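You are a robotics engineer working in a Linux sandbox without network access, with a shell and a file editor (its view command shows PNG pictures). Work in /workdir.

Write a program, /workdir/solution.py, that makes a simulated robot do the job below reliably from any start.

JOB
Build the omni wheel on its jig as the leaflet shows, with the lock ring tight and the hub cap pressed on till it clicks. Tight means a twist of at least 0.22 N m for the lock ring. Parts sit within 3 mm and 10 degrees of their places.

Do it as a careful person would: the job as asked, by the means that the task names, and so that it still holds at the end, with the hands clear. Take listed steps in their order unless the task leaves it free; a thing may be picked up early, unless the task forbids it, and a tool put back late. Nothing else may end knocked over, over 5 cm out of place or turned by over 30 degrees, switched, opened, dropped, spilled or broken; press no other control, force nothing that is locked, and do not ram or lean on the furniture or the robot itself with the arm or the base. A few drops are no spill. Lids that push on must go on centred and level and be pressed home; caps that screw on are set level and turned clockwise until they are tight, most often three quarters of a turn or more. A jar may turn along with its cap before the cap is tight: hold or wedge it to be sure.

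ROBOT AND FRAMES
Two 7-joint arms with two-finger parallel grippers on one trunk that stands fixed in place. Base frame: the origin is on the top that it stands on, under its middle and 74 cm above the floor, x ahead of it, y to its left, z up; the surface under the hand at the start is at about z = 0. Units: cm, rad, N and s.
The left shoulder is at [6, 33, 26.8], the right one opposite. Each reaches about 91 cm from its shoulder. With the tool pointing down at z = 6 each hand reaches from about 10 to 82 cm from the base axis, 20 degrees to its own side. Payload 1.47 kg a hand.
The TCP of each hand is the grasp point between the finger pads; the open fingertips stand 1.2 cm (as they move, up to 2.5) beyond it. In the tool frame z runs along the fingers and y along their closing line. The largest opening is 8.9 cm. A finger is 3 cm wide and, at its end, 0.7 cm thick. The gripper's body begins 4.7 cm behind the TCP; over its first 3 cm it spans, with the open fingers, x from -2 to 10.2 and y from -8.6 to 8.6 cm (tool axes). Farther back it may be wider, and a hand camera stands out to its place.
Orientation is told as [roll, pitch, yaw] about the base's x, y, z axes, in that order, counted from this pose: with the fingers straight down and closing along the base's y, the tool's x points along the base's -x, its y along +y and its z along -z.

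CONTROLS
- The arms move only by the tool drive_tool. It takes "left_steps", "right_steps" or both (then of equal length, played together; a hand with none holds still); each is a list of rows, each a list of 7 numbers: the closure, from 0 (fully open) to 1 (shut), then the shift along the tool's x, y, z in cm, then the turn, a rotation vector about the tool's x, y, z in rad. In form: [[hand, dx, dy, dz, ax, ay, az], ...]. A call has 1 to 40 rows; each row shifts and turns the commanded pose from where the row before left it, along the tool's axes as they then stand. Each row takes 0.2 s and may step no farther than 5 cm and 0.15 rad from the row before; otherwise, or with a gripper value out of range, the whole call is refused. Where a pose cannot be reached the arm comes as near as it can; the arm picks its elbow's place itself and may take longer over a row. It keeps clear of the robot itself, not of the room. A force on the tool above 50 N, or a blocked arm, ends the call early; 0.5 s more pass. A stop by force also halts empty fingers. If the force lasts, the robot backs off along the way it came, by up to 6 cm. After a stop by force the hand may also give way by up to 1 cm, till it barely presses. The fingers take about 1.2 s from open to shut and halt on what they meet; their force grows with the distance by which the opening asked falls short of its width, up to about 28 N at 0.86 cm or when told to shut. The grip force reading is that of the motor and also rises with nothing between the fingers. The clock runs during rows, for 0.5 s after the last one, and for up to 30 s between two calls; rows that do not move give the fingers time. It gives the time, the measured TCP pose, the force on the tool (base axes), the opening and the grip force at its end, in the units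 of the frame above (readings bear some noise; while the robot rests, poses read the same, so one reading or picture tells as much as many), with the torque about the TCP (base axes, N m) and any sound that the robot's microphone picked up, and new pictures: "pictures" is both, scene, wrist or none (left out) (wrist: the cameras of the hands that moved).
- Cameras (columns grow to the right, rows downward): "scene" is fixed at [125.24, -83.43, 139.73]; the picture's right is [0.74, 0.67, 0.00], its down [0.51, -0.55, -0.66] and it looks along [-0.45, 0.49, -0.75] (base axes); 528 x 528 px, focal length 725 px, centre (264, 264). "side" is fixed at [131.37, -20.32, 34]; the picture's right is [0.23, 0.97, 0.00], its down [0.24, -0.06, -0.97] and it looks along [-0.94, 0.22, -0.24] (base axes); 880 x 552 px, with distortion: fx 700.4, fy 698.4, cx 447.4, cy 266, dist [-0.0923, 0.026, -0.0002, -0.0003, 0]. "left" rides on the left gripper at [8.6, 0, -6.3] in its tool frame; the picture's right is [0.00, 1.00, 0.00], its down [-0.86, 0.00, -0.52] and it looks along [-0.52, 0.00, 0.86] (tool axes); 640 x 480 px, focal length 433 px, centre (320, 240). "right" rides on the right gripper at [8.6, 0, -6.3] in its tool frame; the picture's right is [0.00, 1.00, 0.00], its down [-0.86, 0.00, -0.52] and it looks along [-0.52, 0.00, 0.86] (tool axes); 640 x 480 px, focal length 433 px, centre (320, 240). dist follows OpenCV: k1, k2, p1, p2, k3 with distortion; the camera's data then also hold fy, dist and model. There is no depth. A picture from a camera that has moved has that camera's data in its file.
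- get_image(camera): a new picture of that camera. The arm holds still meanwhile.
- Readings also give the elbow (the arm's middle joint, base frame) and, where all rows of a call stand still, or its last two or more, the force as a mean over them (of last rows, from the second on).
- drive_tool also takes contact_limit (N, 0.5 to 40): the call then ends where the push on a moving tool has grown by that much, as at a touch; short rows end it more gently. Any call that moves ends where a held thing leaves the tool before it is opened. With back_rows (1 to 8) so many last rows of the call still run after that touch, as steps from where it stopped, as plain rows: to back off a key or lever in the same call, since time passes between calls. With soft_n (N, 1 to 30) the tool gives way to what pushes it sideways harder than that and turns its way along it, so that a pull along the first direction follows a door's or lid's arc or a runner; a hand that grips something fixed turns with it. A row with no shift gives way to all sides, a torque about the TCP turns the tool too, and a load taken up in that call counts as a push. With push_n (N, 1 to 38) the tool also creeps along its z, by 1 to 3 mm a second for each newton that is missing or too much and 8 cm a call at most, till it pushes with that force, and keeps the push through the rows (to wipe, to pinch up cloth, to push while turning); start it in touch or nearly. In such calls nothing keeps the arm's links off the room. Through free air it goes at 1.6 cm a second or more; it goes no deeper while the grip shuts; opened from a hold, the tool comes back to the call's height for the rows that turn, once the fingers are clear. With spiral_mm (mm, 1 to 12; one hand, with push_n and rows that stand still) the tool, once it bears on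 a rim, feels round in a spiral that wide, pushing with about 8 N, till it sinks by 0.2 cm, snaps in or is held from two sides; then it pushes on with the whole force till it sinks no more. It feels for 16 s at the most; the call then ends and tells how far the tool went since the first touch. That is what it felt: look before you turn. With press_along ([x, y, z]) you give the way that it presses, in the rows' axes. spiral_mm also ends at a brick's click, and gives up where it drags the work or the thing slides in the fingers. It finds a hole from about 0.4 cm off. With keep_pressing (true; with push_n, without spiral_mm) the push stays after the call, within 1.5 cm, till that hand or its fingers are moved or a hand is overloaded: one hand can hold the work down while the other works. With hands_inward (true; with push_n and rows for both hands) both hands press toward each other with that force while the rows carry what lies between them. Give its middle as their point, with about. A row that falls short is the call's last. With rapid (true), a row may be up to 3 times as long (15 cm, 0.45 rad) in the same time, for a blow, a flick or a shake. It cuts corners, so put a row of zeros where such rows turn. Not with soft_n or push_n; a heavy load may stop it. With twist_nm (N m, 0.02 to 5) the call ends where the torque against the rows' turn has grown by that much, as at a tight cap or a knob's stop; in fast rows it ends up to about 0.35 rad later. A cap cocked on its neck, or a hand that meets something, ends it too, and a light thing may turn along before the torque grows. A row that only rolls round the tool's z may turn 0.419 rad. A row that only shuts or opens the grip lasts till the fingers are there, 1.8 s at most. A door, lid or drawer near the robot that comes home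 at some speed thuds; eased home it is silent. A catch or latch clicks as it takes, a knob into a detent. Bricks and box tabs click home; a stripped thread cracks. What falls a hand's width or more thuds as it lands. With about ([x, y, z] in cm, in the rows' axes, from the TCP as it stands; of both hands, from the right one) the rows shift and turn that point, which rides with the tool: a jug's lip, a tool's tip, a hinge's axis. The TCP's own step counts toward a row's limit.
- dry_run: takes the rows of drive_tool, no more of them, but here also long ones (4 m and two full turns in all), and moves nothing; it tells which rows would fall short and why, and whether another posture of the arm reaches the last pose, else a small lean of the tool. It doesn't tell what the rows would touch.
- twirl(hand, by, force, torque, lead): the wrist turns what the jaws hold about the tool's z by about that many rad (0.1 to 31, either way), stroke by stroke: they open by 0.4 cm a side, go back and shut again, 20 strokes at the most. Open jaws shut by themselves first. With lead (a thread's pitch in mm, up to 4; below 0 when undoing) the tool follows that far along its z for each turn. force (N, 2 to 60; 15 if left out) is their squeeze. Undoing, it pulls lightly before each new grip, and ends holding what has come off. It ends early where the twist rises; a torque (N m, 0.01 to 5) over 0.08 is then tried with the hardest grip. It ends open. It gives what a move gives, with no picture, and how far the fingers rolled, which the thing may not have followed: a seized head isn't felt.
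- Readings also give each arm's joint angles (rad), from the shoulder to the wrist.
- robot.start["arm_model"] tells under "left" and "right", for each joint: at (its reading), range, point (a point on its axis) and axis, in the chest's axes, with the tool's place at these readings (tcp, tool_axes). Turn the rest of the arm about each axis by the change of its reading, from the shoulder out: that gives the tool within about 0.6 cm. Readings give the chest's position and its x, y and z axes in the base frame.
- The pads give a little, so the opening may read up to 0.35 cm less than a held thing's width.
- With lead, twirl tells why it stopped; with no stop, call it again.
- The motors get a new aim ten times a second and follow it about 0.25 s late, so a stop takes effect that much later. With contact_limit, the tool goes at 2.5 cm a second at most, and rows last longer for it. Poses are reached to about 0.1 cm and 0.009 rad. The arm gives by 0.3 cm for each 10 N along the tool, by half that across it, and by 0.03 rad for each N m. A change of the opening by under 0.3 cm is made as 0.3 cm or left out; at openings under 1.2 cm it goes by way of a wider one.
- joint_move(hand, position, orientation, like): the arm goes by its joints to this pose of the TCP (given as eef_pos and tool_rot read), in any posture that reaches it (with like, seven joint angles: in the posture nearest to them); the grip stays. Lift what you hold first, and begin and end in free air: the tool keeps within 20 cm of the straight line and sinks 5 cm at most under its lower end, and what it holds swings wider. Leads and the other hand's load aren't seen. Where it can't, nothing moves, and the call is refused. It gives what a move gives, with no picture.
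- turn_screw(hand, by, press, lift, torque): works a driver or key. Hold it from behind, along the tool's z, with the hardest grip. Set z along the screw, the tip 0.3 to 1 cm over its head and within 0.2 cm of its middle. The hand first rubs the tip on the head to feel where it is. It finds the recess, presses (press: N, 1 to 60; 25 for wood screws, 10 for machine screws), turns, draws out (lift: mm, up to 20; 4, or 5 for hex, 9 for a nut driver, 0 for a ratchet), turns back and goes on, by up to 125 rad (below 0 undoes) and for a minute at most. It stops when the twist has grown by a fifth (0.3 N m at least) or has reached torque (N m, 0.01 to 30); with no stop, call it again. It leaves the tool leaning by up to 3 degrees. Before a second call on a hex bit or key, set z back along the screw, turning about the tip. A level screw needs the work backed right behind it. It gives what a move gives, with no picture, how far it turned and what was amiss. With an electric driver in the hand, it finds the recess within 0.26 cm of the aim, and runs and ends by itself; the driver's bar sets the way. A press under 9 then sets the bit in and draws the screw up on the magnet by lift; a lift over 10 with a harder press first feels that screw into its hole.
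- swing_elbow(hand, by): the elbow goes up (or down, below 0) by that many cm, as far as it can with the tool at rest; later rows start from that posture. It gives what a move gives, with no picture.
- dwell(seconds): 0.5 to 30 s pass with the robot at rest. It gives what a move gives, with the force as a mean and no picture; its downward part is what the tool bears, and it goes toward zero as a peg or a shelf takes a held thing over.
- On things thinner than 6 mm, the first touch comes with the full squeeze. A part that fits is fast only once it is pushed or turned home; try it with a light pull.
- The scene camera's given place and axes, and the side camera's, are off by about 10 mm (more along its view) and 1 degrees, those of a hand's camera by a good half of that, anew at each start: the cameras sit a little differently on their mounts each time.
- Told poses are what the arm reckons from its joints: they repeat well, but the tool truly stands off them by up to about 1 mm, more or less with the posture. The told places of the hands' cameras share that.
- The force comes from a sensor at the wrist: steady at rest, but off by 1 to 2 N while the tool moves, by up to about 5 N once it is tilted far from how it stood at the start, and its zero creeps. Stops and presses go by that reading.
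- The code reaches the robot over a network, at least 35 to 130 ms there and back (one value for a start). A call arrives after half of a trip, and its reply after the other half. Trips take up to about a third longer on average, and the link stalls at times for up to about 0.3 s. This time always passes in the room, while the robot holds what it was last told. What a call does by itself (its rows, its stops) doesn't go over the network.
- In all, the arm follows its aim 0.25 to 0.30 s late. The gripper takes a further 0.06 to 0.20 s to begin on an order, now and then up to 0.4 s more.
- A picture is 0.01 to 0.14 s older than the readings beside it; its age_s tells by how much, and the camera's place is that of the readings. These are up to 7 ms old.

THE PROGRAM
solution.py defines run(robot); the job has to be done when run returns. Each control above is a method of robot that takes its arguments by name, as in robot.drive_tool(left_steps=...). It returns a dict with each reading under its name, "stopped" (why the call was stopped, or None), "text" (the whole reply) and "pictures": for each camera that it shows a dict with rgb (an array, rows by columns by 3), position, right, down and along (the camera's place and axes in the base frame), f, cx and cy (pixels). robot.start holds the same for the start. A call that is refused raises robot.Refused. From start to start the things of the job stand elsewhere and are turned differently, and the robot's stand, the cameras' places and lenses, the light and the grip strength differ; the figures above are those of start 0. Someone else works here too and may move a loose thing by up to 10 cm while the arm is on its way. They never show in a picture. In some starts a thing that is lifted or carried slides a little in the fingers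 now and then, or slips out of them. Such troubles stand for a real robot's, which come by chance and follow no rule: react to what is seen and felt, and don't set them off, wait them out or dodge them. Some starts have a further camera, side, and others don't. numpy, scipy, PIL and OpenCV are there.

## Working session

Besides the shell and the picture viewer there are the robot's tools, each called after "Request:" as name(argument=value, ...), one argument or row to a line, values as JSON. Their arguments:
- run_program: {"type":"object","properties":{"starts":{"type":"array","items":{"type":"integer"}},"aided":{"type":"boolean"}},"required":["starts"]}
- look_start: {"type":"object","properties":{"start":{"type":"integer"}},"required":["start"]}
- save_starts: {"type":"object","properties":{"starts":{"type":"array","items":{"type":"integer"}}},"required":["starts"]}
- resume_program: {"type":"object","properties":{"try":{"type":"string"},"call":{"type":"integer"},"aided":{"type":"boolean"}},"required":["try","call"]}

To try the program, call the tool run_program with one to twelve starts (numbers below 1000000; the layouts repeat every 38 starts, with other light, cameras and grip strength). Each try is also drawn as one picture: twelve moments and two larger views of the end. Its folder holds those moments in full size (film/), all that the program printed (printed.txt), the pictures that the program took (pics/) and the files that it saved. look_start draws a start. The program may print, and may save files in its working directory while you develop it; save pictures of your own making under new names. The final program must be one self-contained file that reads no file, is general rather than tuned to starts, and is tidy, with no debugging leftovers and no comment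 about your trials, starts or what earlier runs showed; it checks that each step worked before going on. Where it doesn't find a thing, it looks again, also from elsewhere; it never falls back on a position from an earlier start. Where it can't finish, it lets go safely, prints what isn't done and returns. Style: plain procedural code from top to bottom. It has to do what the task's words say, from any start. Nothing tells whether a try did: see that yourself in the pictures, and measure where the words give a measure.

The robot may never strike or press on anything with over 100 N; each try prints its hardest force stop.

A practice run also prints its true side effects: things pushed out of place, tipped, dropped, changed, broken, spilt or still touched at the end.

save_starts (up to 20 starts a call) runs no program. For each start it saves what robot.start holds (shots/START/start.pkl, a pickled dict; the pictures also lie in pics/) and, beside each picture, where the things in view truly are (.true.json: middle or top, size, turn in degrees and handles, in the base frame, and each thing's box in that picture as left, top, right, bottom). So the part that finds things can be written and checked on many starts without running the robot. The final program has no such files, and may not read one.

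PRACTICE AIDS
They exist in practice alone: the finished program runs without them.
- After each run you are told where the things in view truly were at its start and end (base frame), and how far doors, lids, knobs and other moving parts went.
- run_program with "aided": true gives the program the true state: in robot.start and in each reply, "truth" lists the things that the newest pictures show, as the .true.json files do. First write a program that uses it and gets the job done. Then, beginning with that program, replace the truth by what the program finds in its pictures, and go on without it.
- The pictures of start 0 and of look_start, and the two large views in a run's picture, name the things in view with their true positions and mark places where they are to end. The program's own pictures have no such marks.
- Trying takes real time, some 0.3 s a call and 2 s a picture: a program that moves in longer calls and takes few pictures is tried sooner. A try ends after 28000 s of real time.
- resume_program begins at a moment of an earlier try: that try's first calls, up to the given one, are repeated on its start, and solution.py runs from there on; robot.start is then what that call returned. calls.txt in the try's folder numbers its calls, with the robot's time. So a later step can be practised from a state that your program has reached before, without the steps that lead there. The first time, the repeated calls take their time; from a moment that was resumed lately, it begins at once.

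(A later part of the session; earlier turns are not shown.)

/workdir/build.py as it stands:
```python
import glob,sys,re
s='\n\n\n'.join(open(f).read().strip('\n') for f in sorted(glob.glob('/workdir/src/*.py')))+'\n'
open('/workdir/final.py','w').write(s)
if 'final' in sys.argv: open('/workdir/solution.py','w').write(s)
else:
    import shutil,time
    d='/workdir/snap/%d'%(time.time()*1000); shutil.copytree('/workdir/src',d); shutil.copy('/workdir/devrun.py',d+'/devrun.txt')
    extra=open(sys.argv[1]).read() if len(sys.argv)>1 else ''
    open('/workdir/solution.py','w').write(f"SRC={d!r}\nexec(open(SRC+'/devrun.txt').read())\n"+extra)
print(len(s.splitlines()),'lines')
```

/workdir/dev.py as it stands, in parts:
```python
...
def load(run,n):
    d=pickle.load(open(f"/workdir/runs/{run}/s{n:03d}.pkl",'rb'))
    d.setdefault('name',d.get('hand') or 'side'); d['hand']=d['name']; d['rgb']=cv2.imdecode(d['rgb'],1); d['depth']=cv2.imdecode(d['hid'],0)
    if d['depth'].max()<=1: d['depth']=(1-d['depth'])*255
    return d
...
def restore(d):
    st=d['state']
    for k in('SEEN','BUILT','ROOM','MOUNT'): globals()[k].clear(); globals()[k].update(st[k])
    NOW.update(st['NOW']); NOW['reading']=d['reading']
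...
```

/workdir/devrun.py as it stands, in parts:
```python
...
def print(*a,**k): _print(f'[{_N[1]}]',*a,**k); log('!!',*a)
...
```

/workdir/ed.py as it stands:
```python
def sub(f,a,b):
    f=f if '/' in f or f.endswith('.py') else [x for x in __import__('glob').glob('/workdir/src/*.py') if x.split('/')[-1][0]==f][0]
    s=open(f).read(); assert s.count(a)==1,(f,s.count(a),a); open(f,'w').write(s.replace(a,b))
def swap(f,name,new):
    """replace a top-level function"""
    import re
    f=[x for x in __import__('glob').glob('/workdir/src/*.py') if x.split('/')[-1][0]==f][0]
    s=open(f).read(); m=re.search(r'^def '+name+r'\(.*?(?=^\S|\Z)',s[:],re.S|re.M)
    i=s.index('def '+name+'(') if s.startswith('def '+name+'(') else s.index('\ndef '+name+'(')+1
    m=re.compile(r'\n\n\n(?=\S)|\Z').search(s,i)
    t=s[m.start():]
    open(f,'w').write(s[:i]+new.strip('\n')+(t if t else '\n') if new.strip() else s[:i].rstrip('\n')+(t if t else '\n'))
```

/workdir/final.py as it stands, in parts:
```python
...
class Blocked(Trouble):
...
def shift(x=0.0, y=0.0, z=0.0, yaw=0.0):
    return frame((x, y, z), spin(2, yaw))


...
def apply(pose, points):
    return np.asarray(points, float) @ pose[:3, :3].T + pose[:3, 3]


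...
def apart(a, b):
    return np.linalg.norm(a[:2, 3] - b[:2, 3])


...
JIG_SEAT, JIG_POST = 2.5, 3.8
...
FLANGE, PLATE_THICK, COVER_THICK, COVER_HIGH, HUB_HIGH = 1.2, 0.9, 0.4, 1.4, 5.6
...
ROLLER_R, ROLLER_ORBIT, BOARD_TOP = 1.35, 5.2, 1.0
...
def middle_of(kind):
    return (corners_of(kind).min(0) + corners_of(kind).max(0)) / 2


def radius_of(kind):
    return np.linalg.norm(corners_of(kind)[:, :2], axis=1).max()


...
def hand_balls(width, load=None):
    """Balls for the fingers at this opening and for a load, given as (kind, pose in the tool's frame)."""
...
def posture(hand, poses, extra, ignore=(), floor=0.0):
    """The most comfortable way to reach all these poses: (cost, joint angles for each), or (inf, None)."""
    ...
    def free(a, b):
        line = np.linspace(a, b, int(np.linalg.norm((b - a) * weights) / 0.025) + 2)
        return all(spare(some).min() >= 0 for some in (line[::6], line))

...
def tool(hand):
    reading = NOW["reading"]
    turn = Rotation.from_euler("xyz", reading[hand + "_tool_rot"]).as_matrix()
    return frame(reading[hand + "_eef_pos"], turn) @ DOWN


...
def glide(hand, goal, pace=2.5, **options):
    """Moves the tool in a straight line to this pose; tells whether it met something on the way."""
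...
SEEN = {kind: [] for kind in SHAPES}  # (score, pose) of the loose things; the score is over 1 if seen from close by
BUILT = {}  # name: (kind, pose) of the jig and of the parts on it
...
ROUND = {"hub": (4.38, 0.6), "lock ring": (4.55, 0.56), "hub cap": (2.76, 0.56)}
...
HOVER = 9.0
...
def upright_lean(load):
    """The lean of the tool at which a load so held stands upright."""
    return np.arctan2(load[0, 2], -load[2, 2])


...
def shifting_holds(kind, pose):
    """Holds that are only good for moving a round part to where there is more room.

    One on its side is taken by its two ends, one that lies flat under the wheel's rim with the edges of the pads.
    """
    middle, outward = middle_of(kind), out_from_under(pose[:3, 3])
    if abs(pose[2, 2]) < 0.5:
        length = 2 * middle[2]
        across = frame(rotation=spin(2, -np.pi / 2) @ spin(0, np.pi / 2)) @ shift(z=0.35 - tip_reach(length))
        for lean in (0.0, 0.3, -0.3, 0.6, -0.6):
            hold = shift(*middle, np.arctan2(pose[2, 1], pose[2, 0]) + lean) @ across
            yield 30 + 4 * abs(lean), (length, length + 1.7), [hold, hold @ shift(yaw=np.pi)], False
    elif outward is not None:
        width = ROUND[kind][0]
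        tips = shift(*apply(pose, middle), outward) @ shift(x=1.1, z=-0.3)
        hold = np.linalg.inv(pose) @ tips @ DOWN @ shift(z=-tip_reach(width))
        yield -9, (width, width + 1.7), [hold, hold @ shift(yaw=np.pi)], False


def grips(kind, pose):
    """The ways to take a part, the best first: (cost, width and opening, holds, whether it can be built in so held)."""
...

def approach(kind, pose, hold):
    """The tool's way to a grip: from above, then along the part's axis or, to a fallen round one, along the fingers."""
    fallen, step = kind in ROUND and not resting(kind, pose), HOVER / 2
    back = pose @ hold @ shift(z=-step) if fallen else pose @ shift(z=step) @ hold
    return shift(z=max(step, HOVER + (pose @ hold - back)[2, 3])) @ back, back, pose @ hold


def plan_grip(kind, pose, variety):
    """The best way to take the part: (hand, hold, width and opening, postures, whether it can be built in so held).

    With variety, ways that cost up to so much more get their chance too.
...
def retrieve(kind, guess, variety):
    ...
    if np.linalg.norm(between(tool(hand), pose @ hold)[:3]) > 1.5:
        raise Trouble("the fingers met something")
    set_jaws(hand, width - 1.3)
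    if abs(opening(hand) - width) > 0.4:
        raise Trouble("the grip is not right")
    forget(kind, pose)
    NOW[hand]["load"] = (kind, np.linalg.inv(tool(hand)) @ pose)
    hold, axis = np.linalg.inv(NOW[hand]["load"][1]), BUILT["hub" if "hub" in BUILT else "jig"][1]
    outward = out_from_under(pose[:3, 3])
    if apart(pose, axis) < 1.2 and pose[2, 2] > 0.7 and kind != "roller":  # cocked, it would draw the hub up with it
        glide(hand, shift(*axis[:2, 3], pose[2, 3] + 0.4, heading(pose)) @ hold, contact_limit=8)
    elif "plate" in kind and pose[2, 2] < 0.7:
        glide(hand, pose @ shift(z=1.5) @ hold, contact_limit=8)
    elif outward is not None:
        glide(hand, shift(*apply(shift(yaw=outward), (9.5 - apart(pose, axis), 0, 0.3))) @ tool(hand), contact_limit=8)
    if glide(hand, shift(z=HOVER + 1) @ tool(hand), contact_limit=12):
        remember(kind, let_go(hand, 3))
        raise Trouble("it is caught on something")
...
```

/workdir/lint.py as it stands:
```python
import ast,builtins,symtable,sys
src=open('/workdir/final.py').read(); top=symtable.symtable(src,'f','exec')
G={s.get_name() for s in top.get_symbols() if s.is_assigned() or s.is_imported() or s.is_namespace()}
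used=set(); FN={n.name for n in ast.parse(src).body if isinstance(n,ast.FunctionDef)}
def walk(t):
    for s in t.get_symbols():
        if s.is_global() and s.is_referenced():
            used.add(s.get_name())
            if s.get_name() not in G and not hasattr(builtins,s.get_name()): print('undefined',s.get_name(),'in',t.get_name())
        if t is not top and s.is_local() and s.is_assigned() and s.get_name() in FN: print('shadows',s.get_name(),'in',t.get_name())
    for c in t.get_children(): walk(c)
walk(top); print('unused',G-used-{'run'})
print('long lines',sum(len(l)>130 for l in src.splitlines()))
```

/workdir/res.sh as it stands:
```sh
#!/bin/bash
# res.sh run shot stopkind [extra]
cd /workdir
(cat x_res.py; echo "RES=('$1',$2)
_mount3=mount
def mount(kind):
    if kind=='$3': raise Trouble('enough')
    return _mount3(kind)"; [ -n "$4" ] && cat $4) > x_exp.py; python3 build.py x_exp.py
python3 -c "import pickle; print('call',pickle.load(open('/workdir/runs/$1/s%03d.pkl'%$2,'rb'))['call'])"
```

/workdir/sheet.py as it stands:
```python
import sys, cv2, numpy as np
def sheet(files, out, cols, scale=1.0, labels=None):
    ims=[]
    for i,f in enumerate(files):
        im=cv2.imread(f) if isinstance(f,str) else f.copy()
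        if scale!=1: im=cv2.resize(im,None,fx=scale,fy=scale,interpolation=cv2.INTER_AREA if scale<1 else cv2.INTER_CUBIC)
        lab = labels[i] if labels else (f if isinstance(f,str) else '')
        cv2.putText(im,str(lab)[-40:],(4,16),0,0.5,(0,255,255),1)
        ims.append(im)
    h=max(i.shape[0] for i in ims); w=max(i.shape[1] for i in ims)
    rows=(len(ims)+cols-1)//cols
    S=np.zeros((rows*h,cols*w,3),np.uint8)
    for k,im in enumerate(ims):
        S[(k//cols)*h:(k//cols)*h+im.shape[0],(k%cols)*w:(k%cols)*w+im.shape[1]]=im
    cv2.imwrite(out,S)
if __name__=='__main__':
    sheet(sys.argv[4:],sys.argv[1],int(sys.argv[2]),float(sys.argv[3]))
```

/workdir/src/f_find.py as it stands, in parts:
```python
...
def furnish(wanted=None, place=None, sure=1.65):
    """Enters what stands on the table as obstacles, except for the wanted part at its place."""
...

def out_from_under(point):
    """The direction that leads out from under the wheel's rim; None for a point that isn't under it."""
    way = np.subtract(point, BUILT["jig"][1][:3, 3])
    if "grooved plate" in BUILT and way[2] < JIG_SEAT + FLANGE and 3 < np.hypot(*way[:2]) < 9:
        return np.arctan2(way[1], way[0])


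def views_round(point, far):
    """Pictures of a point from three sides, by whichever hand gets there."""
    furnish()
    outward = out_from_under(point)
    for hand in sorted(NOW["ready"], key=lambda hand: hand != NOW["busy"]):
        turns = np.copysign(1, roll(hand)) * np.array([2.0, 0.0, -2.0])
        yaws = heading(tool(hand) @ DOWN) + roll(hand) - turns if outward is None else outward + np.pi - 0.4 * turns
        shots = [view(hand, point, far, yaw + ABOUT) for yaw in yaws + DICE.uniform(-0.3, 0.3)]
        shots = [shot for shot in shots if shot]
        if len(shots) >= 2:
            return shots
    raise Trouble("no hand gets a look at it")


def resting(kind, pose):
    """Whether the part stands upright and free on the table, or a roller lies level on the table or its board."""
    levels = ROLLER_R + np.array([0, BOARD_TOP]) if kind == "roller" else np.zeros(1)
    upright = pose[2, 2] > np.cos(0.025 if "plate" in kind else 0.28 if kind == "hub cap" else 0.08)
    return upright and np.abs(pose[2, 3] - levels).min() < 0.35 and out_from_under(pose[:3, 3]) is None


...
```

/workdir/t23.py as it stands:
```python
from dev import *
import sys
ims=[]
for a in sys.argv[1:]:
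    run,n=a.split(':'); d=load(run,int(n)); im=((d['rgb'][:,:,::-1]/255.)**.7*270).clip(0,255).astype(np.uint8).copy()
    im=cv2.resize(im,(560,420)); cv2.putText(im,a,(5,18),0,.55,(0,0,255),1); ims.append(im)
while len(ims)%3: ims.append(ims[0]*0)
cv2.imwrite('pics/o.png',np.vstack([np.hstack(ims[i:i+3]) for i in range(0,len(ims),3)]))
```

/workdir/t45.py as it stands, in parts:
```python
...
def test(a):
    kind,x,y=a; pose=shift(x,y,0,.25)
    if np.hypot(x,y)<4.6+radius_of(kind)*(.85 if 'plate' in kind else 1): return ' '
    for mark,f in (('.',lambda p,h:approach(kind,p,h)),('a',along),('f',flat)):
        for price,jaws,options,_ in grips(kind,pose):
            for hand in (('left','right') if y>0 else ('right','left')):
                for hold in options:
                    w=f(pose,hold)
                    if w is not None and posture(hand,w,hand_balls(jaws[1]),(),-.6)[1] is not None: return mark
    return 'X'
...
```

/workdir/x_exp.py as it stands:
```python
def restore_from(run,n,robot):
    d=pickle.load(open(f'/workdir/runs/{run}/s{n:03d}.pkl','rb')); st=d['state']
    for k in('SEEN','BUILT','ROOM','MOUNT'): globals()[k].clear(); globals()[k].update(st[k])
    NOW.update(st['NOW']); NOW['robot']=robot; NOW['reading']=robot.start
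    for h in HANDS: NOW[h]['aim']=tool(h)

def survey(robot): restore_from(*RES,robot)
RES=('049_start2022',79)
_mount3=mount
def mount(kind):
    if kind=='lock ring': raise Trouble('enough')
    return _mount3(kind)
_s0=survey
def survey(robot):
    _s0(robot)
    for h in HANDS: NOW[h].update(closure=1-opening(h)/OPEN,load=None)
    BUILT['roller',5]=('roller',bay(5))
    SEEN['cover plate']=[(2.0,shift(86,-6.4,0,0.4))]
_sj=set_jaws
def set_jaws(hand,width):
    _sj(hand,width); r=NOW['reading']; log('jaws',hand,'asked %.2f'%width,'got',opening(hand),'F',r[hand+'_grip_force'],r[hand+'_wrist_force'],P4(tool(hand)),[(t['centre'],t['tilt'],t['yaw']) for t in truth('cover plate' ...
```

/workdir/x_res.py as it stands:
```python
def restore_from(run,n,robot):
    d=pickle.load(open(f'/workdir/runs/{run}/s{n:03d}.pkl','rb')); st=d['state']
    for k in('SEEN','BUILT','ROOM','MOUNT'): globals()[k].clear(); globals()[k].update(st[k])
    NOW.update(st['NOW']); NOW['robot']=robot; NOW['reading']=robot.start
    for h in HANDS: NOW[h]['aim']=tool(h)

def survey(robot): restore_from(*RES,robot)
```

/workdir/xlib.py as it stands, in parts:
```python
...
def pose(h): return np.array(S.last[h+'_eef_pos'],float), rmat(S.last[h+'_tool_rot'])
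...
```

```bash
cd /workdir && cp -r src src_064 && cat > e50.py <<'EOF'
from ed import *
swap('f','out_from_under','''def way_out(point, middle, inner, outer):
    """Direction and length of the way out of a ring round this middle; None for a point that isn't in the ring."""
    x, y = np.subtract(point[:2], middle)
    if inner < np.hypot(x, y) < outer:
        return np.arctan2(y, x), outer + 0.5 - np.hypot(x, y)


def under_mast(point, radius):
    return way_out(point, (np.clip(point[0], -9, 5), 0), 0, 4.3 + radius)


def out_from_under(point, radius=2.2):
    """The way out from under the wheel's rim or the mast's bracket; None for a thing that lies free."""
    low = "grooved plate" in BUILT and point[2] < JIG_SEAT + FLANGE
    return low and way_out(point, BUILT["jig"][1][:2, 3], 3, 9) or under_mast(point, radius)
''')
sub('f','''    outward = out_from_under(point)
''','''    way = out_from_under(point)
''')
sub('f','''turns if outward is None else outward + np.pi - 0.4 * turns''','''turns if way is None else way[0] + np.pi - 0.4 * turns''')
sub('f','''    return upright and np.abs(pose[2, 3] - levels).min() < 0.35 and out_from_under(pose[:3, 3]) is None''',
'''    return upright and np.abs(pose[2, 3] - levels).min() < 0.35 and not out_from_under(pose[:3, 3], radius_of(kind))''')
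sub('g','''    middle, outward = middle_of(kind), out_from_under(pose[:3, 3])''','''    middle, way = middle_of(kind), out_from_under(pose[:3, 3])''')
sub('g','''    elif outward is not None:
        width = ROUND[kind][0]
        tips = shift(*apply(pose, middle), outward)''','''    elif way:
        width = ROUND[kind][0]
        tips = shift(*apply(pose, middle), way[0])''')
sub('g','''    outward = out_from_under(pose[:3, 3])
''','''    way = out_from_under(pose[:3, 3], radius_of(kind))
''')
sub('g','''    elif outward is not None:
        glide(hand, shift(*apply(shift(yaw=outward), (9.5 - apart(pose, axis), 0, 0.3))) @ tool(hand), contact_limit=8)''',
'''    elif way:
        glide(hand, shift(*apply(shift(yaw=way[0]), (way[1], 0, 0.3))) @ tool(hand), contact_limit=8)''')
swap('g','approach','''def approach(kind, pose, hold):
    """The tool's way to a grip: from above, then along the part's axis.

    A round part that has fallen, and any part under the mast's bracket, is come at along the fingers.
    """
    roofed, fallen = under_mast(pose[:3, 3], radius_of(kind)), kind in ROUND and not resting(kind, pose)
    step = HOVER if roofed else HOVER / 2
    back = pose @ hold @ shift(z=-step) if roofed or fallen else pose @ shift(z=step) @ hold
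    return shift(z=max(HOVER / 2, HOVER + (pose @ hold - back)[2, 3])) @ back, back, pose @ hold
''')
EOF
PYTHONPATH=. python3 e50.py && python3 wrapl.py -v; python3 lint.py; sed -n 1,30p dev.py
cat > t46.py <<'EOF'
from dev import *
import sys,time
from multiprocessing import Pool
d=load('064_start2123',12); restore(d)
for k in SEEN: SEEN[k]=[]
furnish()
def test(a):
    kind,x,y=a; pose=shift(x,y,ROLLER_R*(kind=='roller'),.25)
    if np.hypot(x,y)<4.6+radius_of(kind)*(.85 if 'plate' in kind else 1): return ' '
    if resting(kind,pose): return '.'
    for price,jaws,options,_ in grips(kind,pose):
        for hand in (('left','right') if y>0 else ('right','left')):
            for hold in options:
                if posture(hand,approach(kind,pose,hold),hand_balls(jaws[1]),(),-.6)[1] is not None: return '%.1f'%abs(upright_lean(np.linalg.inv(hold)))
    return 'X'
if __name__=='__main__':
    with Pool(2) as P:
        for kind in sys.argv[1:]:
            xs=np.arange(-2,17,2); ys=np.arange(12,-1,-2)
            R=P.map(test,[(kind,x,y) for y in ys for x in xs],1)
            print(kind); print('   ',' '.join('%3d'%x for x in xs))
            for j,y in enumerate(ys): print('%3d'%y,' '.join('%3s'%c for c in R[j*len(xs):(j+1)*len(xs)]),flush=True)
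EOF
time python3 t46.py hub "lock ring" roller "cover plate" "grooved plate" "hub cap"
```

```text
unused set()
long lines 0
import glob,pickle,json
for _f in sorted(glob.glob('/workdir/src/*.py')): exec(compile(open(_f).read(),_f,'exec'))
from sheet import sheet
np.set_printoptions(precision=3,suppress=True,linewidth=170)
def old_shot(pic,hand,width=8.88):
    cam=frame(pic['position'],Rotation.from_matrix(np.c_[pic['right'],pic['down'],pic['along']]).as_matrix())
    s=dict(rgb=pic['rgb'],camera=cam,hand=hand,focal=np.array([pic['f'],pic.get('fy',pic['f'])]),centre=np.array([pic['cx'],pic['cy']])-.5,dist=pic.get('dist',[0,0]))
    s['hidden']=np.zeros(pic['rgb'].shape[:2],np.uint8)
    if hand: s['hidden'][320:,:175]=1; s['hidden'][320:,480:]=1
    return s
def overlay(shot,items,sc=2,half=None,screens=(),gam=.7):
    im=cv2.resize(((shot['rgb'][:,:,::-1]/255.)**gam*280).clip(0,255).astype(np.uint8),None,fx=sc,fy=sc,interpolation=cv2.INTER_CUBIC)
    for kind,pose in items:
        p,n,t,f=edges(shot,kind,pose,2.5,screens)
        if len(p)==0: continue
        uv=project(shot,apply(pose,p))
        for a,b,ok in zip(uv,t,f):
            cv2.circle(im,tuple((((a+.5)*sc-.5)*16).astype(int)),14,(0,255,255) if ok and np.linalg.norm(a-b)<1.2 else (255,0,255),-1,cv2.LINE_AA,4)
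    if half:
        u,v=(project(shot,apply(items[0][1],[[0,0,1.]]))[0]*sc); im=cv2.getRectSubPix(im,(int(2*half*sc),)*2,(float(u),float(v)))
    return im
def load(run,n):
    d=pickle.load(open(f"/workdir/runs/{run}/s{n:03d}.pkl",'rb'))
    d.setdefault('name',d.get('hand') or 'side'); d['hand']=d['name']; d['rgb']=cv2.imdecode(d['rgb'],1); d['depth']=cv2.imdecode(d['hid'],0)
    if d['depth'].max()<=1: d['depth']=(1-d['depth'])*255
    return d
def tool_of(d,h=None):
    h=h or d['hand']; r=d['reading']
    return frame(r[h+'_eef_pos'],Rotation.from_euler('xyz',r[h+'_tool_rot']).as_matrix())@DOWN
def start(n):
hub
     -2   0   2   4   6   8  10  12  14  16
 12   .   .   .   .   .   .   .   .   .   .
 10   .   .   .   .   .   .   .   .   .   .
  8   .   .   .   .   .   .   .   .   .   .
  6             1.1 0.4   .   .   .   .   .
  4                 0.9 0.4 0.2   .   .   .
  2                     1.1 0.4   .   .   .
  0                     0.6 0.4   .   .   .
lock ring
     -2   0   2   4   6   8  10  12  14  16
 12   .   .   .   .   .   .   .   .   .   .
 10   .   .   .   .   .   .   .   .   .   .
  8   .   .   .   .   .   .   .   .   .   .
  6             0.5 0.5   .   .   .   .   .
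  4                 1.1 0.5 0.5   .   .   .
  2                     1.1 0.5   .   .   .
  0                     1.1 0.5   .   .   .
roller
     -2   0   2   4   6   8  10  12  14  16
 12   .   .   .   .   .   .   .   .   .   .
 10   .   .   .   .   .   .   .   .   .   .
  8   .   .   .   .   .   .   .   .   .   .
  6               X 0.7   .   .   .   .   .
  4                   X 0.5   .   .   .   .
  2                     0.6 0.3   .   .   .
  0                     0.6 0.4   .   .   .
cover plate
     -2   0   2   4   6   8  10  12  14  16
 12   .   .   .   .   .   .   .   .   .   .
 10 0.0 0.0 0.1 0.0 0.0 0.0   .   .   .   .
  8                 0.2 0.1 0.0 0.0   .   .
  6                     0.2 0.1 0.0   .   .
  4                         0.3 0.1 0.0   .
  2                         0.4 0.2 0.1   .
  0                         0.4 0.2 0.1   .
grooved plate
     -2   0   2   4   6   8  10  12  14  16
 12   .   .   .   .   .   .   .   .   .   .
 10 0.5 0.5 0.0 0.0 0.0 0.0   .   .   .   .
  8                 0.5 0.5 0.5 0.0   .   .
  6                     0.5 0.5 0.5   .   .
  4                         0.5 0.5 0.0   .
  2                         0.5 0.5 0.5   .
  0                         0.5 0.5 0.5   .
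hub cap
     -2   0   2   4   6   8  10  12  14  16
 12   .   .   .   .   .   .   .   .   .   .
 10   .   .   .   .   .   .   .   .   .   .
  8   .   .   .   .   .   .   .   .   .   .
  6   .   .   .   .   .   .   .   .   .   .
  4                 1.1 0.5   .   .   .   .
  2                   X 1.1 0.5   .   .   .
  0                   X 1.1 0.5   .   .   .
real	0m43.182s
user	1m17.795s
sys	0m5.806s
```

```bash
cd /workdir && python3 - <<'EOF'
import glob,json,numpy as np
R={}
for f in glob.glob('shots/*/pics/*.true.json'):
    st=f.split('/')[1]
    T=json.load(open(f))
    T=T if isinstance(T,list) else T.get('things',T)
    for t in T:
        c=t.get('centre') or t.get('middle') or t.get('top')
        if c is None: continue
        d=np.hypot(c[0]-np.clip(c[0],-9,5),c[1])
        R.setdefault(t['name'],{})[(int(st)%38)]=min(d,R.get(t['name'],{}).get(int(st)%38,99))
for k,v in R.items(): print(k,len(v),[(s,round(d,1)) for s,d in sorted(v.items(),key=lambda x:x[1])[:5]])
EOF
cat > x_seen2.py <<'EOF'
_survey5=survey
def survey(robot):
    _survey5(robot)
    SEEN['hub']=[(1.7,shift(14.99,8.74,0,.14))]
EOF
./res.sh 064_start2123 12 "grooved plate" x_seen2.py; grep -n "" runs/064_start2123/calls.txt | sed -n 48,60p
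```

```text
wheel hub 38 [(31, np.float64(10.8)), (10, np.float64(11.6)), (19, np.float64(12.6)), (26, np.float64(12.7)), (28, np.float64(12.9))]
grooved plate 38 [(14, np.float64(11.8)), (10, np.float64(12.3)), (27, np.float64(13.1)), (2, np.float64(14.5)), (9, np.float64(14.5))]
cover plate 38 [(20, np.float64(16.2)), (23, np.float64(16.8)), (0, np.float64(17.5)), (15, np.float64(17.6)), (11, np.float64(21.3))]
roller 38 [(16, np.float64(9.7)), (5, np.float64(18.3)), (8, np.float64(20.4)), (29, np.float64(21.2)), (3, np.float64(25.3))]
lock ring 38 [(26, np.float64(13.2)), (20, np.float64(15.8)), (34, np.float64(18.2)), (21, np.float64(18.4)), (3, np.float64(20.7))]
hub cap 38 [(1, np.float64(8.7)), (2, np.float64(8.9)), (20, np.float64(11.4)), (26, np.float64(22.1)), (37, np.float64(24.3))]
wheel leaflet 38 [(23, np.float64(48.8)), (22, np.float64(50.3)), (5, np.float64(50.5)), (3, np.float64(51.0)), (1, np.float64(51.2))]
roller board 31 [(16, np.float64(15.6)), (5, np.float64(23.4)), (8, np.float64(26.6)), (29, np.float64(27.5)), (3, np.float64(30.0))]
1915 lines
call 51
48:48 108.4 s drive_tool
49:49 109.5 s joint_move
50:50 110.7 s dwell
51:51 110.8 s get_image
52:52 113.6 s joint_move
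53:53 114.7 s drive_tool
54:54 115.8 s dwell
55:55 115.9 s get_image
56:56 118.6 s drive_tool
57:57 119.6 s drive_tool
58:58 121.2 s joint_move
59:59 122.6 s drive_tool
60:60 123.7 s dwell
```

```bash
cd /workdir && cat > x_seen2.py <<'EOF'
_survey5=survey
def survey(robot):
    _survey5(robot)
    SEEN['hub']=[(1.7,shift(14.99,8.74,3.0,.14))]
EOF
./res.sh 064_start2123 14 "grooved plate" x_seen2.py
```

```text
1915 lines
call 61
```

Request:
resume_program(
  try="064_start2123",
  call=61,
  aided=true,
)

```text
start 2123: the program ran to its end; ended at 414 s after 136 calls; force stops 0; side effects: none; picture: runs/065_start2123/film.png
truly, at the start (base frame, cm): wheel hub middle [15.0, 8.8, 2.8], turned 9.0 degrees; grooved plate middle [-4.3, 15.8, 0.5], turned 52.0 degrees; cover plate middle [19.2, 26.2, 0.7], turned -153.0 degrees; roller middle [46.5, -17.3, 2.4], turned -148.0 degrees; roller middle [50.6, -24.2, 2.4], turned 32.0 degrees; roller middle [50.7, -14.7, 2.4], turned -148.0 degrees; roller middle [54.9, -21.5, 2.4], turned 32.0 degrees; roller middle [55.0, -12.1, 2.4], turned -148.0 degrees; roller middle [59.2, -18.9, 2.4], turned -148.0 degrees; lock ring middle [42.5, 7.1, 0.6], turned 163.0 degrees; hub cap middle [19.7, -24.8, 0.8], turned -158.0 degrees; wheel leaflet middle [55.3, 18.3, 13.3], turned -45.0 degrees; roller board middle [52.8, -18.1, 0.7], turned -58.0 degrees
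truly, at the end (base frame, cm): wheel hub middle [29.4, 1.0, 5.3], turned 75.0 degrees; grooved plate middle [-4.3, 15.8, 0.5], turned 52.0 degrees; cover plate middle [19.2, 26.2, 0.7], turned -153.0 degrees; roller middle [46.5, -17.3, 2.4], turned -148.0 degrees; roller middle [50.6, -24.2, 2.4], turned 32.0 degrees; roller middle [50.7, -14.7, 2.4], turned -148.0 degrees; roller middle [54.9, -21.5, 2.4], turned 32.0 degrees; roller middle [55.0, -12.1, 2.4], turned -148.0 degrees; roller middle [59.2, -18.9, 2.4], turned -148.0 degrees; lock ring middle [42.5, 7.1, 0.6], turned 163.0 degrees; hub cap middle [19.7, -24.8, 0.8], turned -158.0 degrees; wheel leaflet middle [55.3, 18.3, 13.3], turned -45.0 degrees; roller board middle [52.8, -18.1, 0.7], turned -58.0 degrees
[61] hub: it is not to be seen there
[135] Stopped: enough.
[136] Not put on: grooved plate, roller, cover plate, lock ring, hub cap.
```

```bash
cd /workdir && cut -c1-220 runs/065_start2123/log.txt | grep -v "fit fit_round" | head -90
```

```text
[10 t=135 r=84] hunt hub 0.62 mid [8.19 4.44 2.72] tilt 0 truth [([7.4, 4.3, 2.8], 0)]
[10 t=135 r=85] hunt hub 0.72 mid [9.28 2.69 2.74] tilt 171 truth [([7.4, 4.3, 2.8], 0)]
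[10 t=135 r=89] polish hub [1, 2, 3] 0.84 mid [7.47 4.22 2.8 ] tilt 0 truth [([7.4, 4.3, 2.8], 0)]
[10 t=135 r=93] polish hub [1, 2, 3] 0.42 mid [9.08 2.31 3.75] tilt 167 truth [([7.4, 4.3, 2.8], 0)]
[20 t=169 r=116] hunt hub 0.44 mid [8.14 4.76 2.77] tilt 2 truth [([7.4, 4.3, 2.8], 0)]
[20 t=169 r=118] hunt hub 0.49 mid [6.98 3.36 3.21] tilt 53 truth [([7.4, 4.3, 2.8], 0)]
[20 t=169 r=122] polish hub [4, 5, 6] 0.36 mid [7.97 3.63 1.69] tilt 98 truth [([7.4, 4.3, 2.8], 0)]
[20 t=169 r=126] polish hub [4, 5, 6] 0.35 mid [6.23 3.14 2.4 ] tilt 175 truth [([7.4, 4.3, 2.8], 0)]
[30 t=193 r=145] hunt hub 0.26 mid [ 6.84 -0.4   2.92] tilt 64 truth [([7.4, 4.3, 2.8], 0)]
[30 t=193 r=147] hunt hub 0.37 mid [ 6.75 -0.43  2.57] tilt 146 truth [([7.4, 4.3, 2.8], 0)]
[30 t=193 r=150] polish hub [7, 8, 9] 0.41 mid [5.49 0.   3.35] tilt 135 truth [([7.4, 4.3, 2.8], 0)]
[30 t=193 r=153] polish hub [7, 8, 9] 0.36 mid [ 5.98 -0.39  2.65] tilt 135 truth [([7.4, 4.3, 2.8], 0)]
[41 t=219 r=175] hunt hub 0.24 mid [ 5.29 -1.43  2.98] tilt 64 truth [([7.4, 4.3, 2.8], 0)]
[41 t=219 r=176] hunt hub 0.43 mid [ 5.39 -0.9   2.59] tilt 152 truth [([7.4, 4.3, 2.8], 0)]
[41 t=219 r=179] polish hub [10, 11, 12] 0.30 mid [ 4.49 -1.4   2.37] tilt 141 truth [([7.4, 4.3, 2.8], 0)]
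[41 t=219 r=183] polish hub [10, 11, 12] 0.25 mid [ 5.08 -0.62  3.23] tilt 58 truth [([7.4, 4.3, 2.8], 0)]
[51 t=243 r=204] hunt hub 0.16 mid [ 7.03 -0.18  3.04] tilt 62 truth [([7.4, 4.3, 2.8], 0)]
[51 t=243 r=206] hunt hub 0.34 mid [8.77 2.38 1.41] tilt 111 truth [([7.4, 4.3, 2.8], 0)]
[51 t=243 r=209] polish hub [13, 14, 15] 0.45 mid [6.69 2.84 1.76] tilt 105 truth [([7.4, 4.3, 2.8], 0)]
[61 t=267 r=230] hunt hub 0.10 mid [8.64 5.23 3.09] tilt 18 truth [([7.4, 4.3, 2.8], 0)]
[61 t=267 r=231] hunt hub 0.25 mid [8.6  4.5  2.37] tilt 142 truth [([7.4, 4.3, 2.8], 0)]
[61 t=267 r=234] polish hub [16, 17, 18] 0.38 mid [7.57 4.49 2.17] tilt 135 truth [([7.4, 4.3, 2.8], 0)]
[61 t=267 r=234] !! hub: it is not to be seen there
[70 t=284 r=252] hunt hub 0.75 mid [8.58 4.33 2.74] tilt 1 truth [([7.4, 4.3, 2.8], 0)]
[70 t=284 r=254] hunt hub 0.79 mid [8.7  3.51 1.62] tilt 118 truth [([7.4, 4.3, 2.8], 0)]
[70 t=284 r=257] polish hub [19, 20, 21] 0.83 mid [7.49 4.27 2.82] tilt 2 truth [([7.4, 4.3, 2.8], 0)]
[70 t=284 r=260] polish hub [19, 20, 21] 0.41 mid [7.44 4.6  1.74] tilt 128 truth [([7.4, 4.3, 2.8], 0)]
[79 t=307 r=279] hunt hub 0.62 mid [8.39 4.38 2.86] tilt 4 truth [([7.4, 4.3, 2.8], 0)]
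[79 t=307 r=281] hunt hub 0.67 mid [8.26 4.33 2.77] tilt 2 truth [([7.4, 4.3, 2.8], 0)]
[79 t=307 r=284] polish hub [22, 23, 24] 0.86 mid [7.48 4.24 2.78] tilt 0 truth [([7.4, 4.3, 2.8], 0)]
[79 t=307 r=287] polish hub [22, 23, 24] 0.86 mid [7.48 4.24 2.78] tilt 0 truth [([7.4, 4.3, 2.8], 0)]
[79 t=307 r=287] examine hub mid [7.48 4.24 2.8 ] tilt 0 truth [([7.4, 4.3, 2.8], 0)]
[79 t=307 r=290] plan_grip hub (7.48 4.24 0.00 y-166.2 t0.1) right lean -0.40 direct True q [1.3  0.25 0.11 2.31 0.26 0.93 0.45]
[98 t=365 r=332]     drive_tool {'contact_limit': 3} (21.54 -6.30 4.55 y60.0 t23.0) F [0.0, -0.5, 0.9] T [0.05, -0.01, -0.02] stopped in row 10 (right hand): touch
[100 t=367 r=334] let_go (21.51 -6.37 0.00 y-150.2 t0.1) up 1.00 tool (21.56 -6.30 4.65 y60.0 t23.0)
[101 t=369 r=336] plan_grip hub (21.51 -6.37 0.00 y-150.2 t0.0) right lean -0.00 direct True q [ 1.04 -0.12  0.    2.82  0.    0.44 -0.  ]
[105 t=373 r=341] fit_round hub [25] (21.51 -6.36 0.00 y-29.5 t0.0) 0.79 mid [21.51 -6.36  2.8 ] tilt 0 truth [([21.5, -6.3, 2.8], 0)] [30.0]
[105 t=373 r=341] plan_grip hub (21.51 -6.36 0.00 y-29.5 t0.0) right lean 0.00 direct True q [ 1.04 -0.12 -0.    2.82 -0.    0.44 -0.01]
[109 t=377 r=344] fit_round hub [25, 26] (21.49 -6.36 -0.03 y-30.0 t0.0) 0.80 mid [21.49 -6.36  2.77] tilt 0 truth [([21.5, -6.3, 2.8], 0)] [30.0]
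[109 t=377 r=344]   fit take hub [26] (21.50 -6.35 0.00 y-29.9 t0.0) 0.81   err -0.00 -0.05 0.00 yaw 0 
[114 t=384 r=352]   fit take hub [27] (21.45 -6.32 0.00 y-29.9 t0.0) 0.87   err -0.05 -0.02 0.00 yaw 0 
[114 t=384 r=352] seen_in_hand 0.92 ()
[118 t=388 r=357] seen_in_hand 0.92 (0.7325,)
[118 t=388 r=357] check_load [ 0.01 -0.    0.02  0.   -0.   -0.  ] w 2.81
[118 t=388 r=357]   fit remeasure jig [28] (29.36 1.04 -0.00 y134.9 t0.0) 0.99  
[121 t=392 r=362] seen_in_hand 0.89 (0.7325,)
[121 t=392 r=362] check_load [ 0.02 -0.    0.05  0.   -0.   -0.  ] w 2.81
[123 t=396 r=365]     drive_tool {'contact_limit': 4} (29.40 0.99 6.56 y105.0 t0.2) F [-0.2, -0.8, 0.7] T [0.07, 0.04, 0.01] stopped in row 10 (right hand): touch
[123 t=396 r=365] bring (29.36 1.04 2.50 y14.9 t0.0) part (29.35 1.03 2.53 y15.0 t0.0) q [ 0.94  0.1   0.03  2.45 -0.01  0.59 -0.86]
[125 t=398 r=367] let_go (29.35 1.03 2.53 y15.0 t0.0) up 1.00 tool (29.38 0.96 12.58 y104.9 t0.2)
[135 t=412 r=380]   fit judge hub [30, 31, 32] (29.39 1.01 2.42 y134.8 t0.1) 0.82   err -0.01 0.01 -0.08 yaw -0 
[135 t=412 r=380] judge hub True [-0.04 -0.   -0.08  0.    0.   -0.  ]
[135 t=412 r=380] mount =========== hub done
[135 t=412 r=380] !! Stopped: enough.
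[136 t=414 r=382] !! Not put on: grooved plate, roller, cover plate, lock ring, hub cap.
[136 t=414 r=382] end
```

```bash
cd /workdir && python3 t23.py 065_start2123:4 065_start2123:5 065_start2123:6 065_start2123:22 065_start2123:23 065_start2123:24 && echo ok
```

```text
ok
```

View /workdir/pics/o.png

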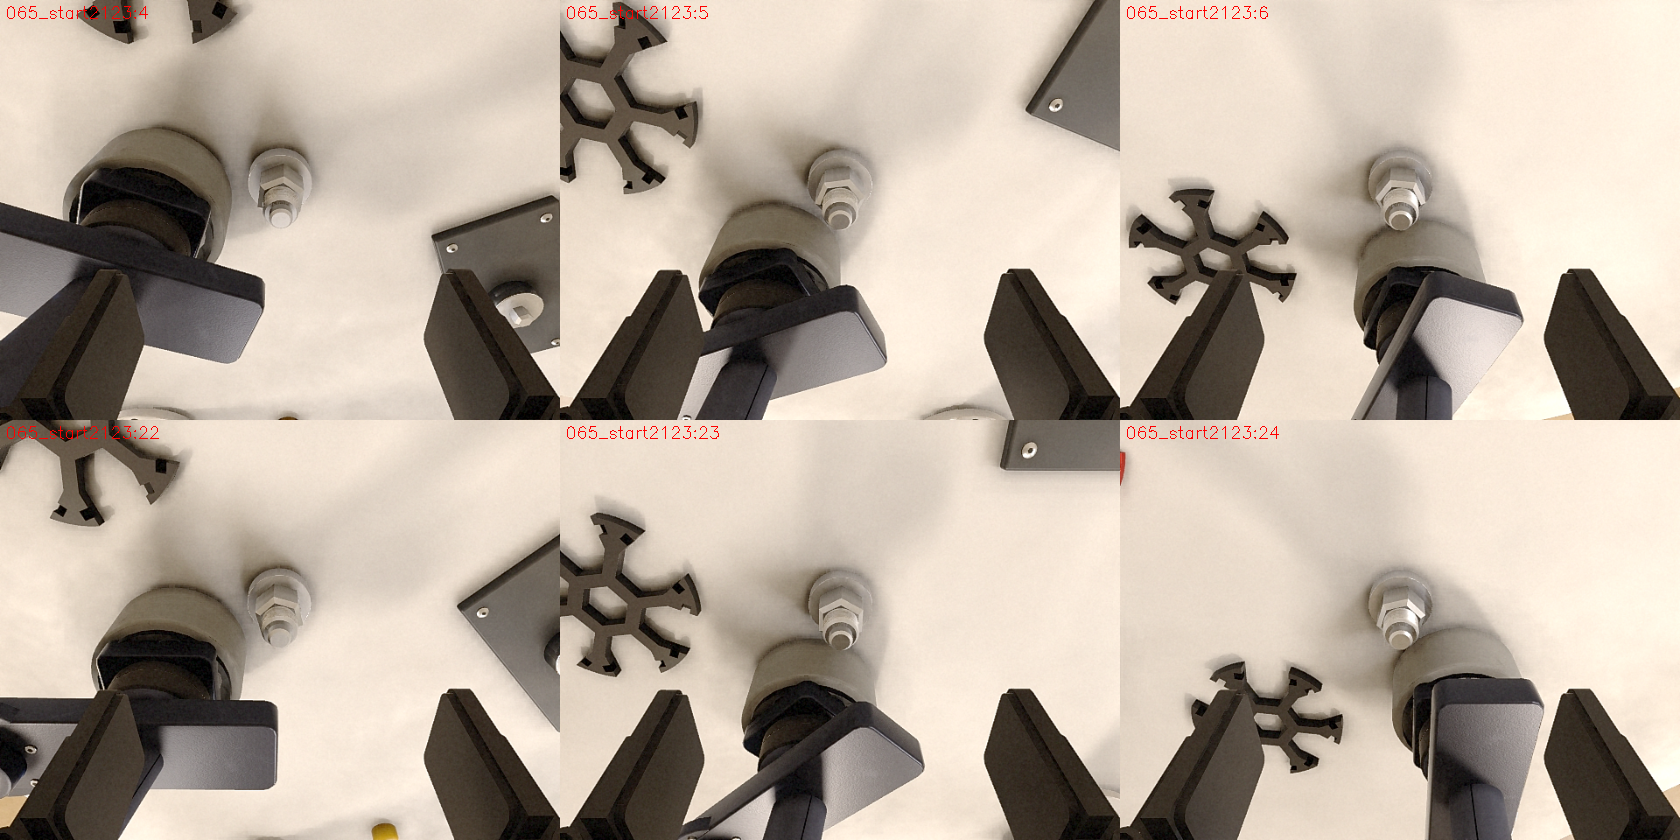

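```bash
cd /workdir && cut -c1-230 runs/064_start2125/log.txt | grep -v "fit fit_round" | grep -n "!!" ; cut -c1-230 runs/064_start2125/log.txt | grep -v "fit fit_round" | grep -B32 -A6 "doesn't go on" | head -90
```

```text
40:[143 t=254 r=357] !! grooved plate: it slipped out of the fingers
182:[337 t=537 r=654] !! roller: it doesn't go on
394:[570 t=876 r=1007] !! cover plate: it isn't home
480:[753 t=1189 r=1487] !! The wheel is built.
[310 t=507 r=611]   fit take roller [74] (43.46 -14.59 2.35 y-48.1 t0.0) 0.97   err 0.06 -0.19 -0.05 yaw -0 
[310 t=507 r=611] seen_in_hand 0.99 ()
[315 t=512 r=620] seen_in_hand 0.77 (0.790909090909091,)
[315 t=512 r=620] check_load [ 0.    0.01  0.35 -0.    0.    0.  ] w 2.63
[315 t=512 r=620]   fit remeasure grooved plate [75] (25.89 4.45 3.70 y134.3 t0.0) 0.31   err 0.09 -0.05 0.00 yaw 0 
[315 t=512 r=620]   fit remeasure grooved plate [75] (25.75 4.57 3.70 y136.1 t0.0) 0.22   err -0.05 0.07 0.00 yaw 2 
[315 t=512 r=620]   fit remeasure grooved plate [75] (25.71 4.53 3.70 y133.3 t0.0) 0.20   err -0.09 0.03 0.00 yaw -1 
[315 t=512 r=620]   fit remeasure grooved plate [75] (25.71 4.58 3.70 y139.5 t0.0) 0.15   err -0.09 0.08 0.00 yaw 6 
[315 t=512 r=620]   fit remeasure grooved plate [75] (25.70 4.57 3.70 y130.8 t0.0) 0.16   err -0.10 0.07 0.00 yaw -3 
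[318 t=517 r=625] seen_in_hand 0.84 (0.790909090909091,)
[318 t=517 r=625] check_load [ 0.    0.03  0.39 -0.    0.    0.  ] w 2.63
[320 t=520 r=629]     drive_tool {'contact_limit': 4} (30.90 5.70 7.04 y-75.9 t0.1) F [-0.6, 0.3, 0.8] T [-0.09, 0.02, 0.0] stopped in row 4 (left hand): touch
[323 t=522 r=632] seen_in_hand 0.94 (0.790909090909091,)
[323 t=522 r=632] check_load [ 0.    0.06  0.37 -0.    0.    0.  ] w 2.63
[323 t=522 r=632]   fit remeasure grooved plate [77] (25.90 4.46 3.70 y134.4 t0.0) 0.35   err 0.10 -0.04 0.00 yaw 0 
[323 t=522 r=632]   fit remeasure grooved plate [77] (25.99 4.62 3.70 y136.1 t0.0) 0.18   err 0.19 0.12 0.00 yaw 2 
[323 t=522 r=632]   fit remeasure grooved plate [77] (25.95 4.51 3.70 y133.9 t0.0) 0.30   err 0.15 0.01 0.00 yaw -0 
[323 t=522 r=632]   fit remeasure grooved plate [77] (26.03 4.61 3.70 y137.0 t0.0) 0.18   err 0.23 0.11 0.00 yaw 3 
[323 t=522 r=632]   fit remeasure grooved plate [77] (25.99 4.54 3.70 y130.5 t0.0) 0.13   err 0.19 0.04 0.00 yaw -4 
[326 t=525 r=636] seen_in_hand 0.84 (0.790909090909091,)
[326 t=525 r=636] check_load [ 0.    0.01  0.36 -0.    0.    0.  ] w 2.63
[328 t=528 r=640]     drive_tool {'contact_limit': 4} (30.93 5.79 7.03 y-75.4 t0.6) F [-0.4, -0.6, 0.9] T [0.04, 0.03, -0.01] stopped in row 4 (left hand): touch
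[331 t=530 r=643] seen_in_hand 0.96 (0.790909090909091,)
[331 t=530 r=643] check_load [ 0.    0.01  0.36 -0.    0.    0.  ] w 2.63
[331 t=530 r=643]   fit remeasure grooved plate [79] (25.91 4.44 3.70 y135.0 t0.0) 0.33   err 0.11 -0.06 0.00 yaw 0 
[331 t=530 r=644]   fit remeasure grooved plate [79] (25.94 4.62 3.70 y136.5 t0.0) 0.17   err 0.14 0.12 0.00 yaw 1 
[331 t=530 r=644]   fit remeasure grooved plate [79] (26.02 4.57 3.70 y133.0 t0.0) 0.16   err 0.22 0.07 0.00 yaw -2 
[331 t=530 r=644]   fit remeasure grooved plate [79] (25.67 4.56 3.70 y138.7 t0.0) 0.16   err -0.13 0.06 0.00 yaw 4 
[331 t=530 r=644]   fit remeasure grooved plate [79] (26.01 4.52 3.70 y124.6 t0.0) 0.08   err 0.21 0.02 0.00 yaw -10 
[334 t=533 r=648] seen_in_hand 0.84 (0.790909090909091,)
[334 t=533 r=648] check_load [ 0.    0.03  0.36 -0.    0.    0.  ] w 2.63
[336 t=536 r=652]     drive_tool {'contact_limit': 4} (30.88 5.82 7.02 y-75.4 t0.0) F [-0.5, -0.3, 0.8] T [0.0, 0.02, -0.01] stopped in row 4 (left hand): touch
[337 t=537 r=654] !! roller: it doesn't go on
[343 t=548 r=669]     drive_tool {'contact_limit': 3} (21.13 -7.06 2.81 y-89.9 t0.2) F [0.2, 0.0, -0.8] T [-0.01, 0.01, -0.01] stopped in row 10 (left hand): touch
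[345 t=550 r=671] let_go (21.17 -7.11 1.00 y-89.9 t0.1) up 1.00 tool (21.09 -7.07 2.90 y-89.9 t0.2)
[356 t=566 r=685]   fit remeasure grooved plate [81, 82, 83] (25.86 4.50 3.70 y135.5 t0.0) 0.39   err 0.06 -0.10 0.00 yaw 0 
[356 t=566 r=685]   fit remeasure grooved plate [81, 82, 83] (25.86 4.50 3.70 y135.5 t0.0) 0.39   err 0.06 -0.10 0.00 yaw 0 
[356 t=566 r=685]   fit remeasure grooved plate [81, 82, 83] (25.86 4.50 3.70 y135.5 t0.0) 0.39   err 0.06 -0.10 0.00 yaw 0 
[356 t=566 r=685]   fit remeasure grooved plate [81, 82, 83] (25.86 4.50 3.70 y135.7 t0.0) 0.33   err 0.06 -0.10 0.00 yaw 1 
```

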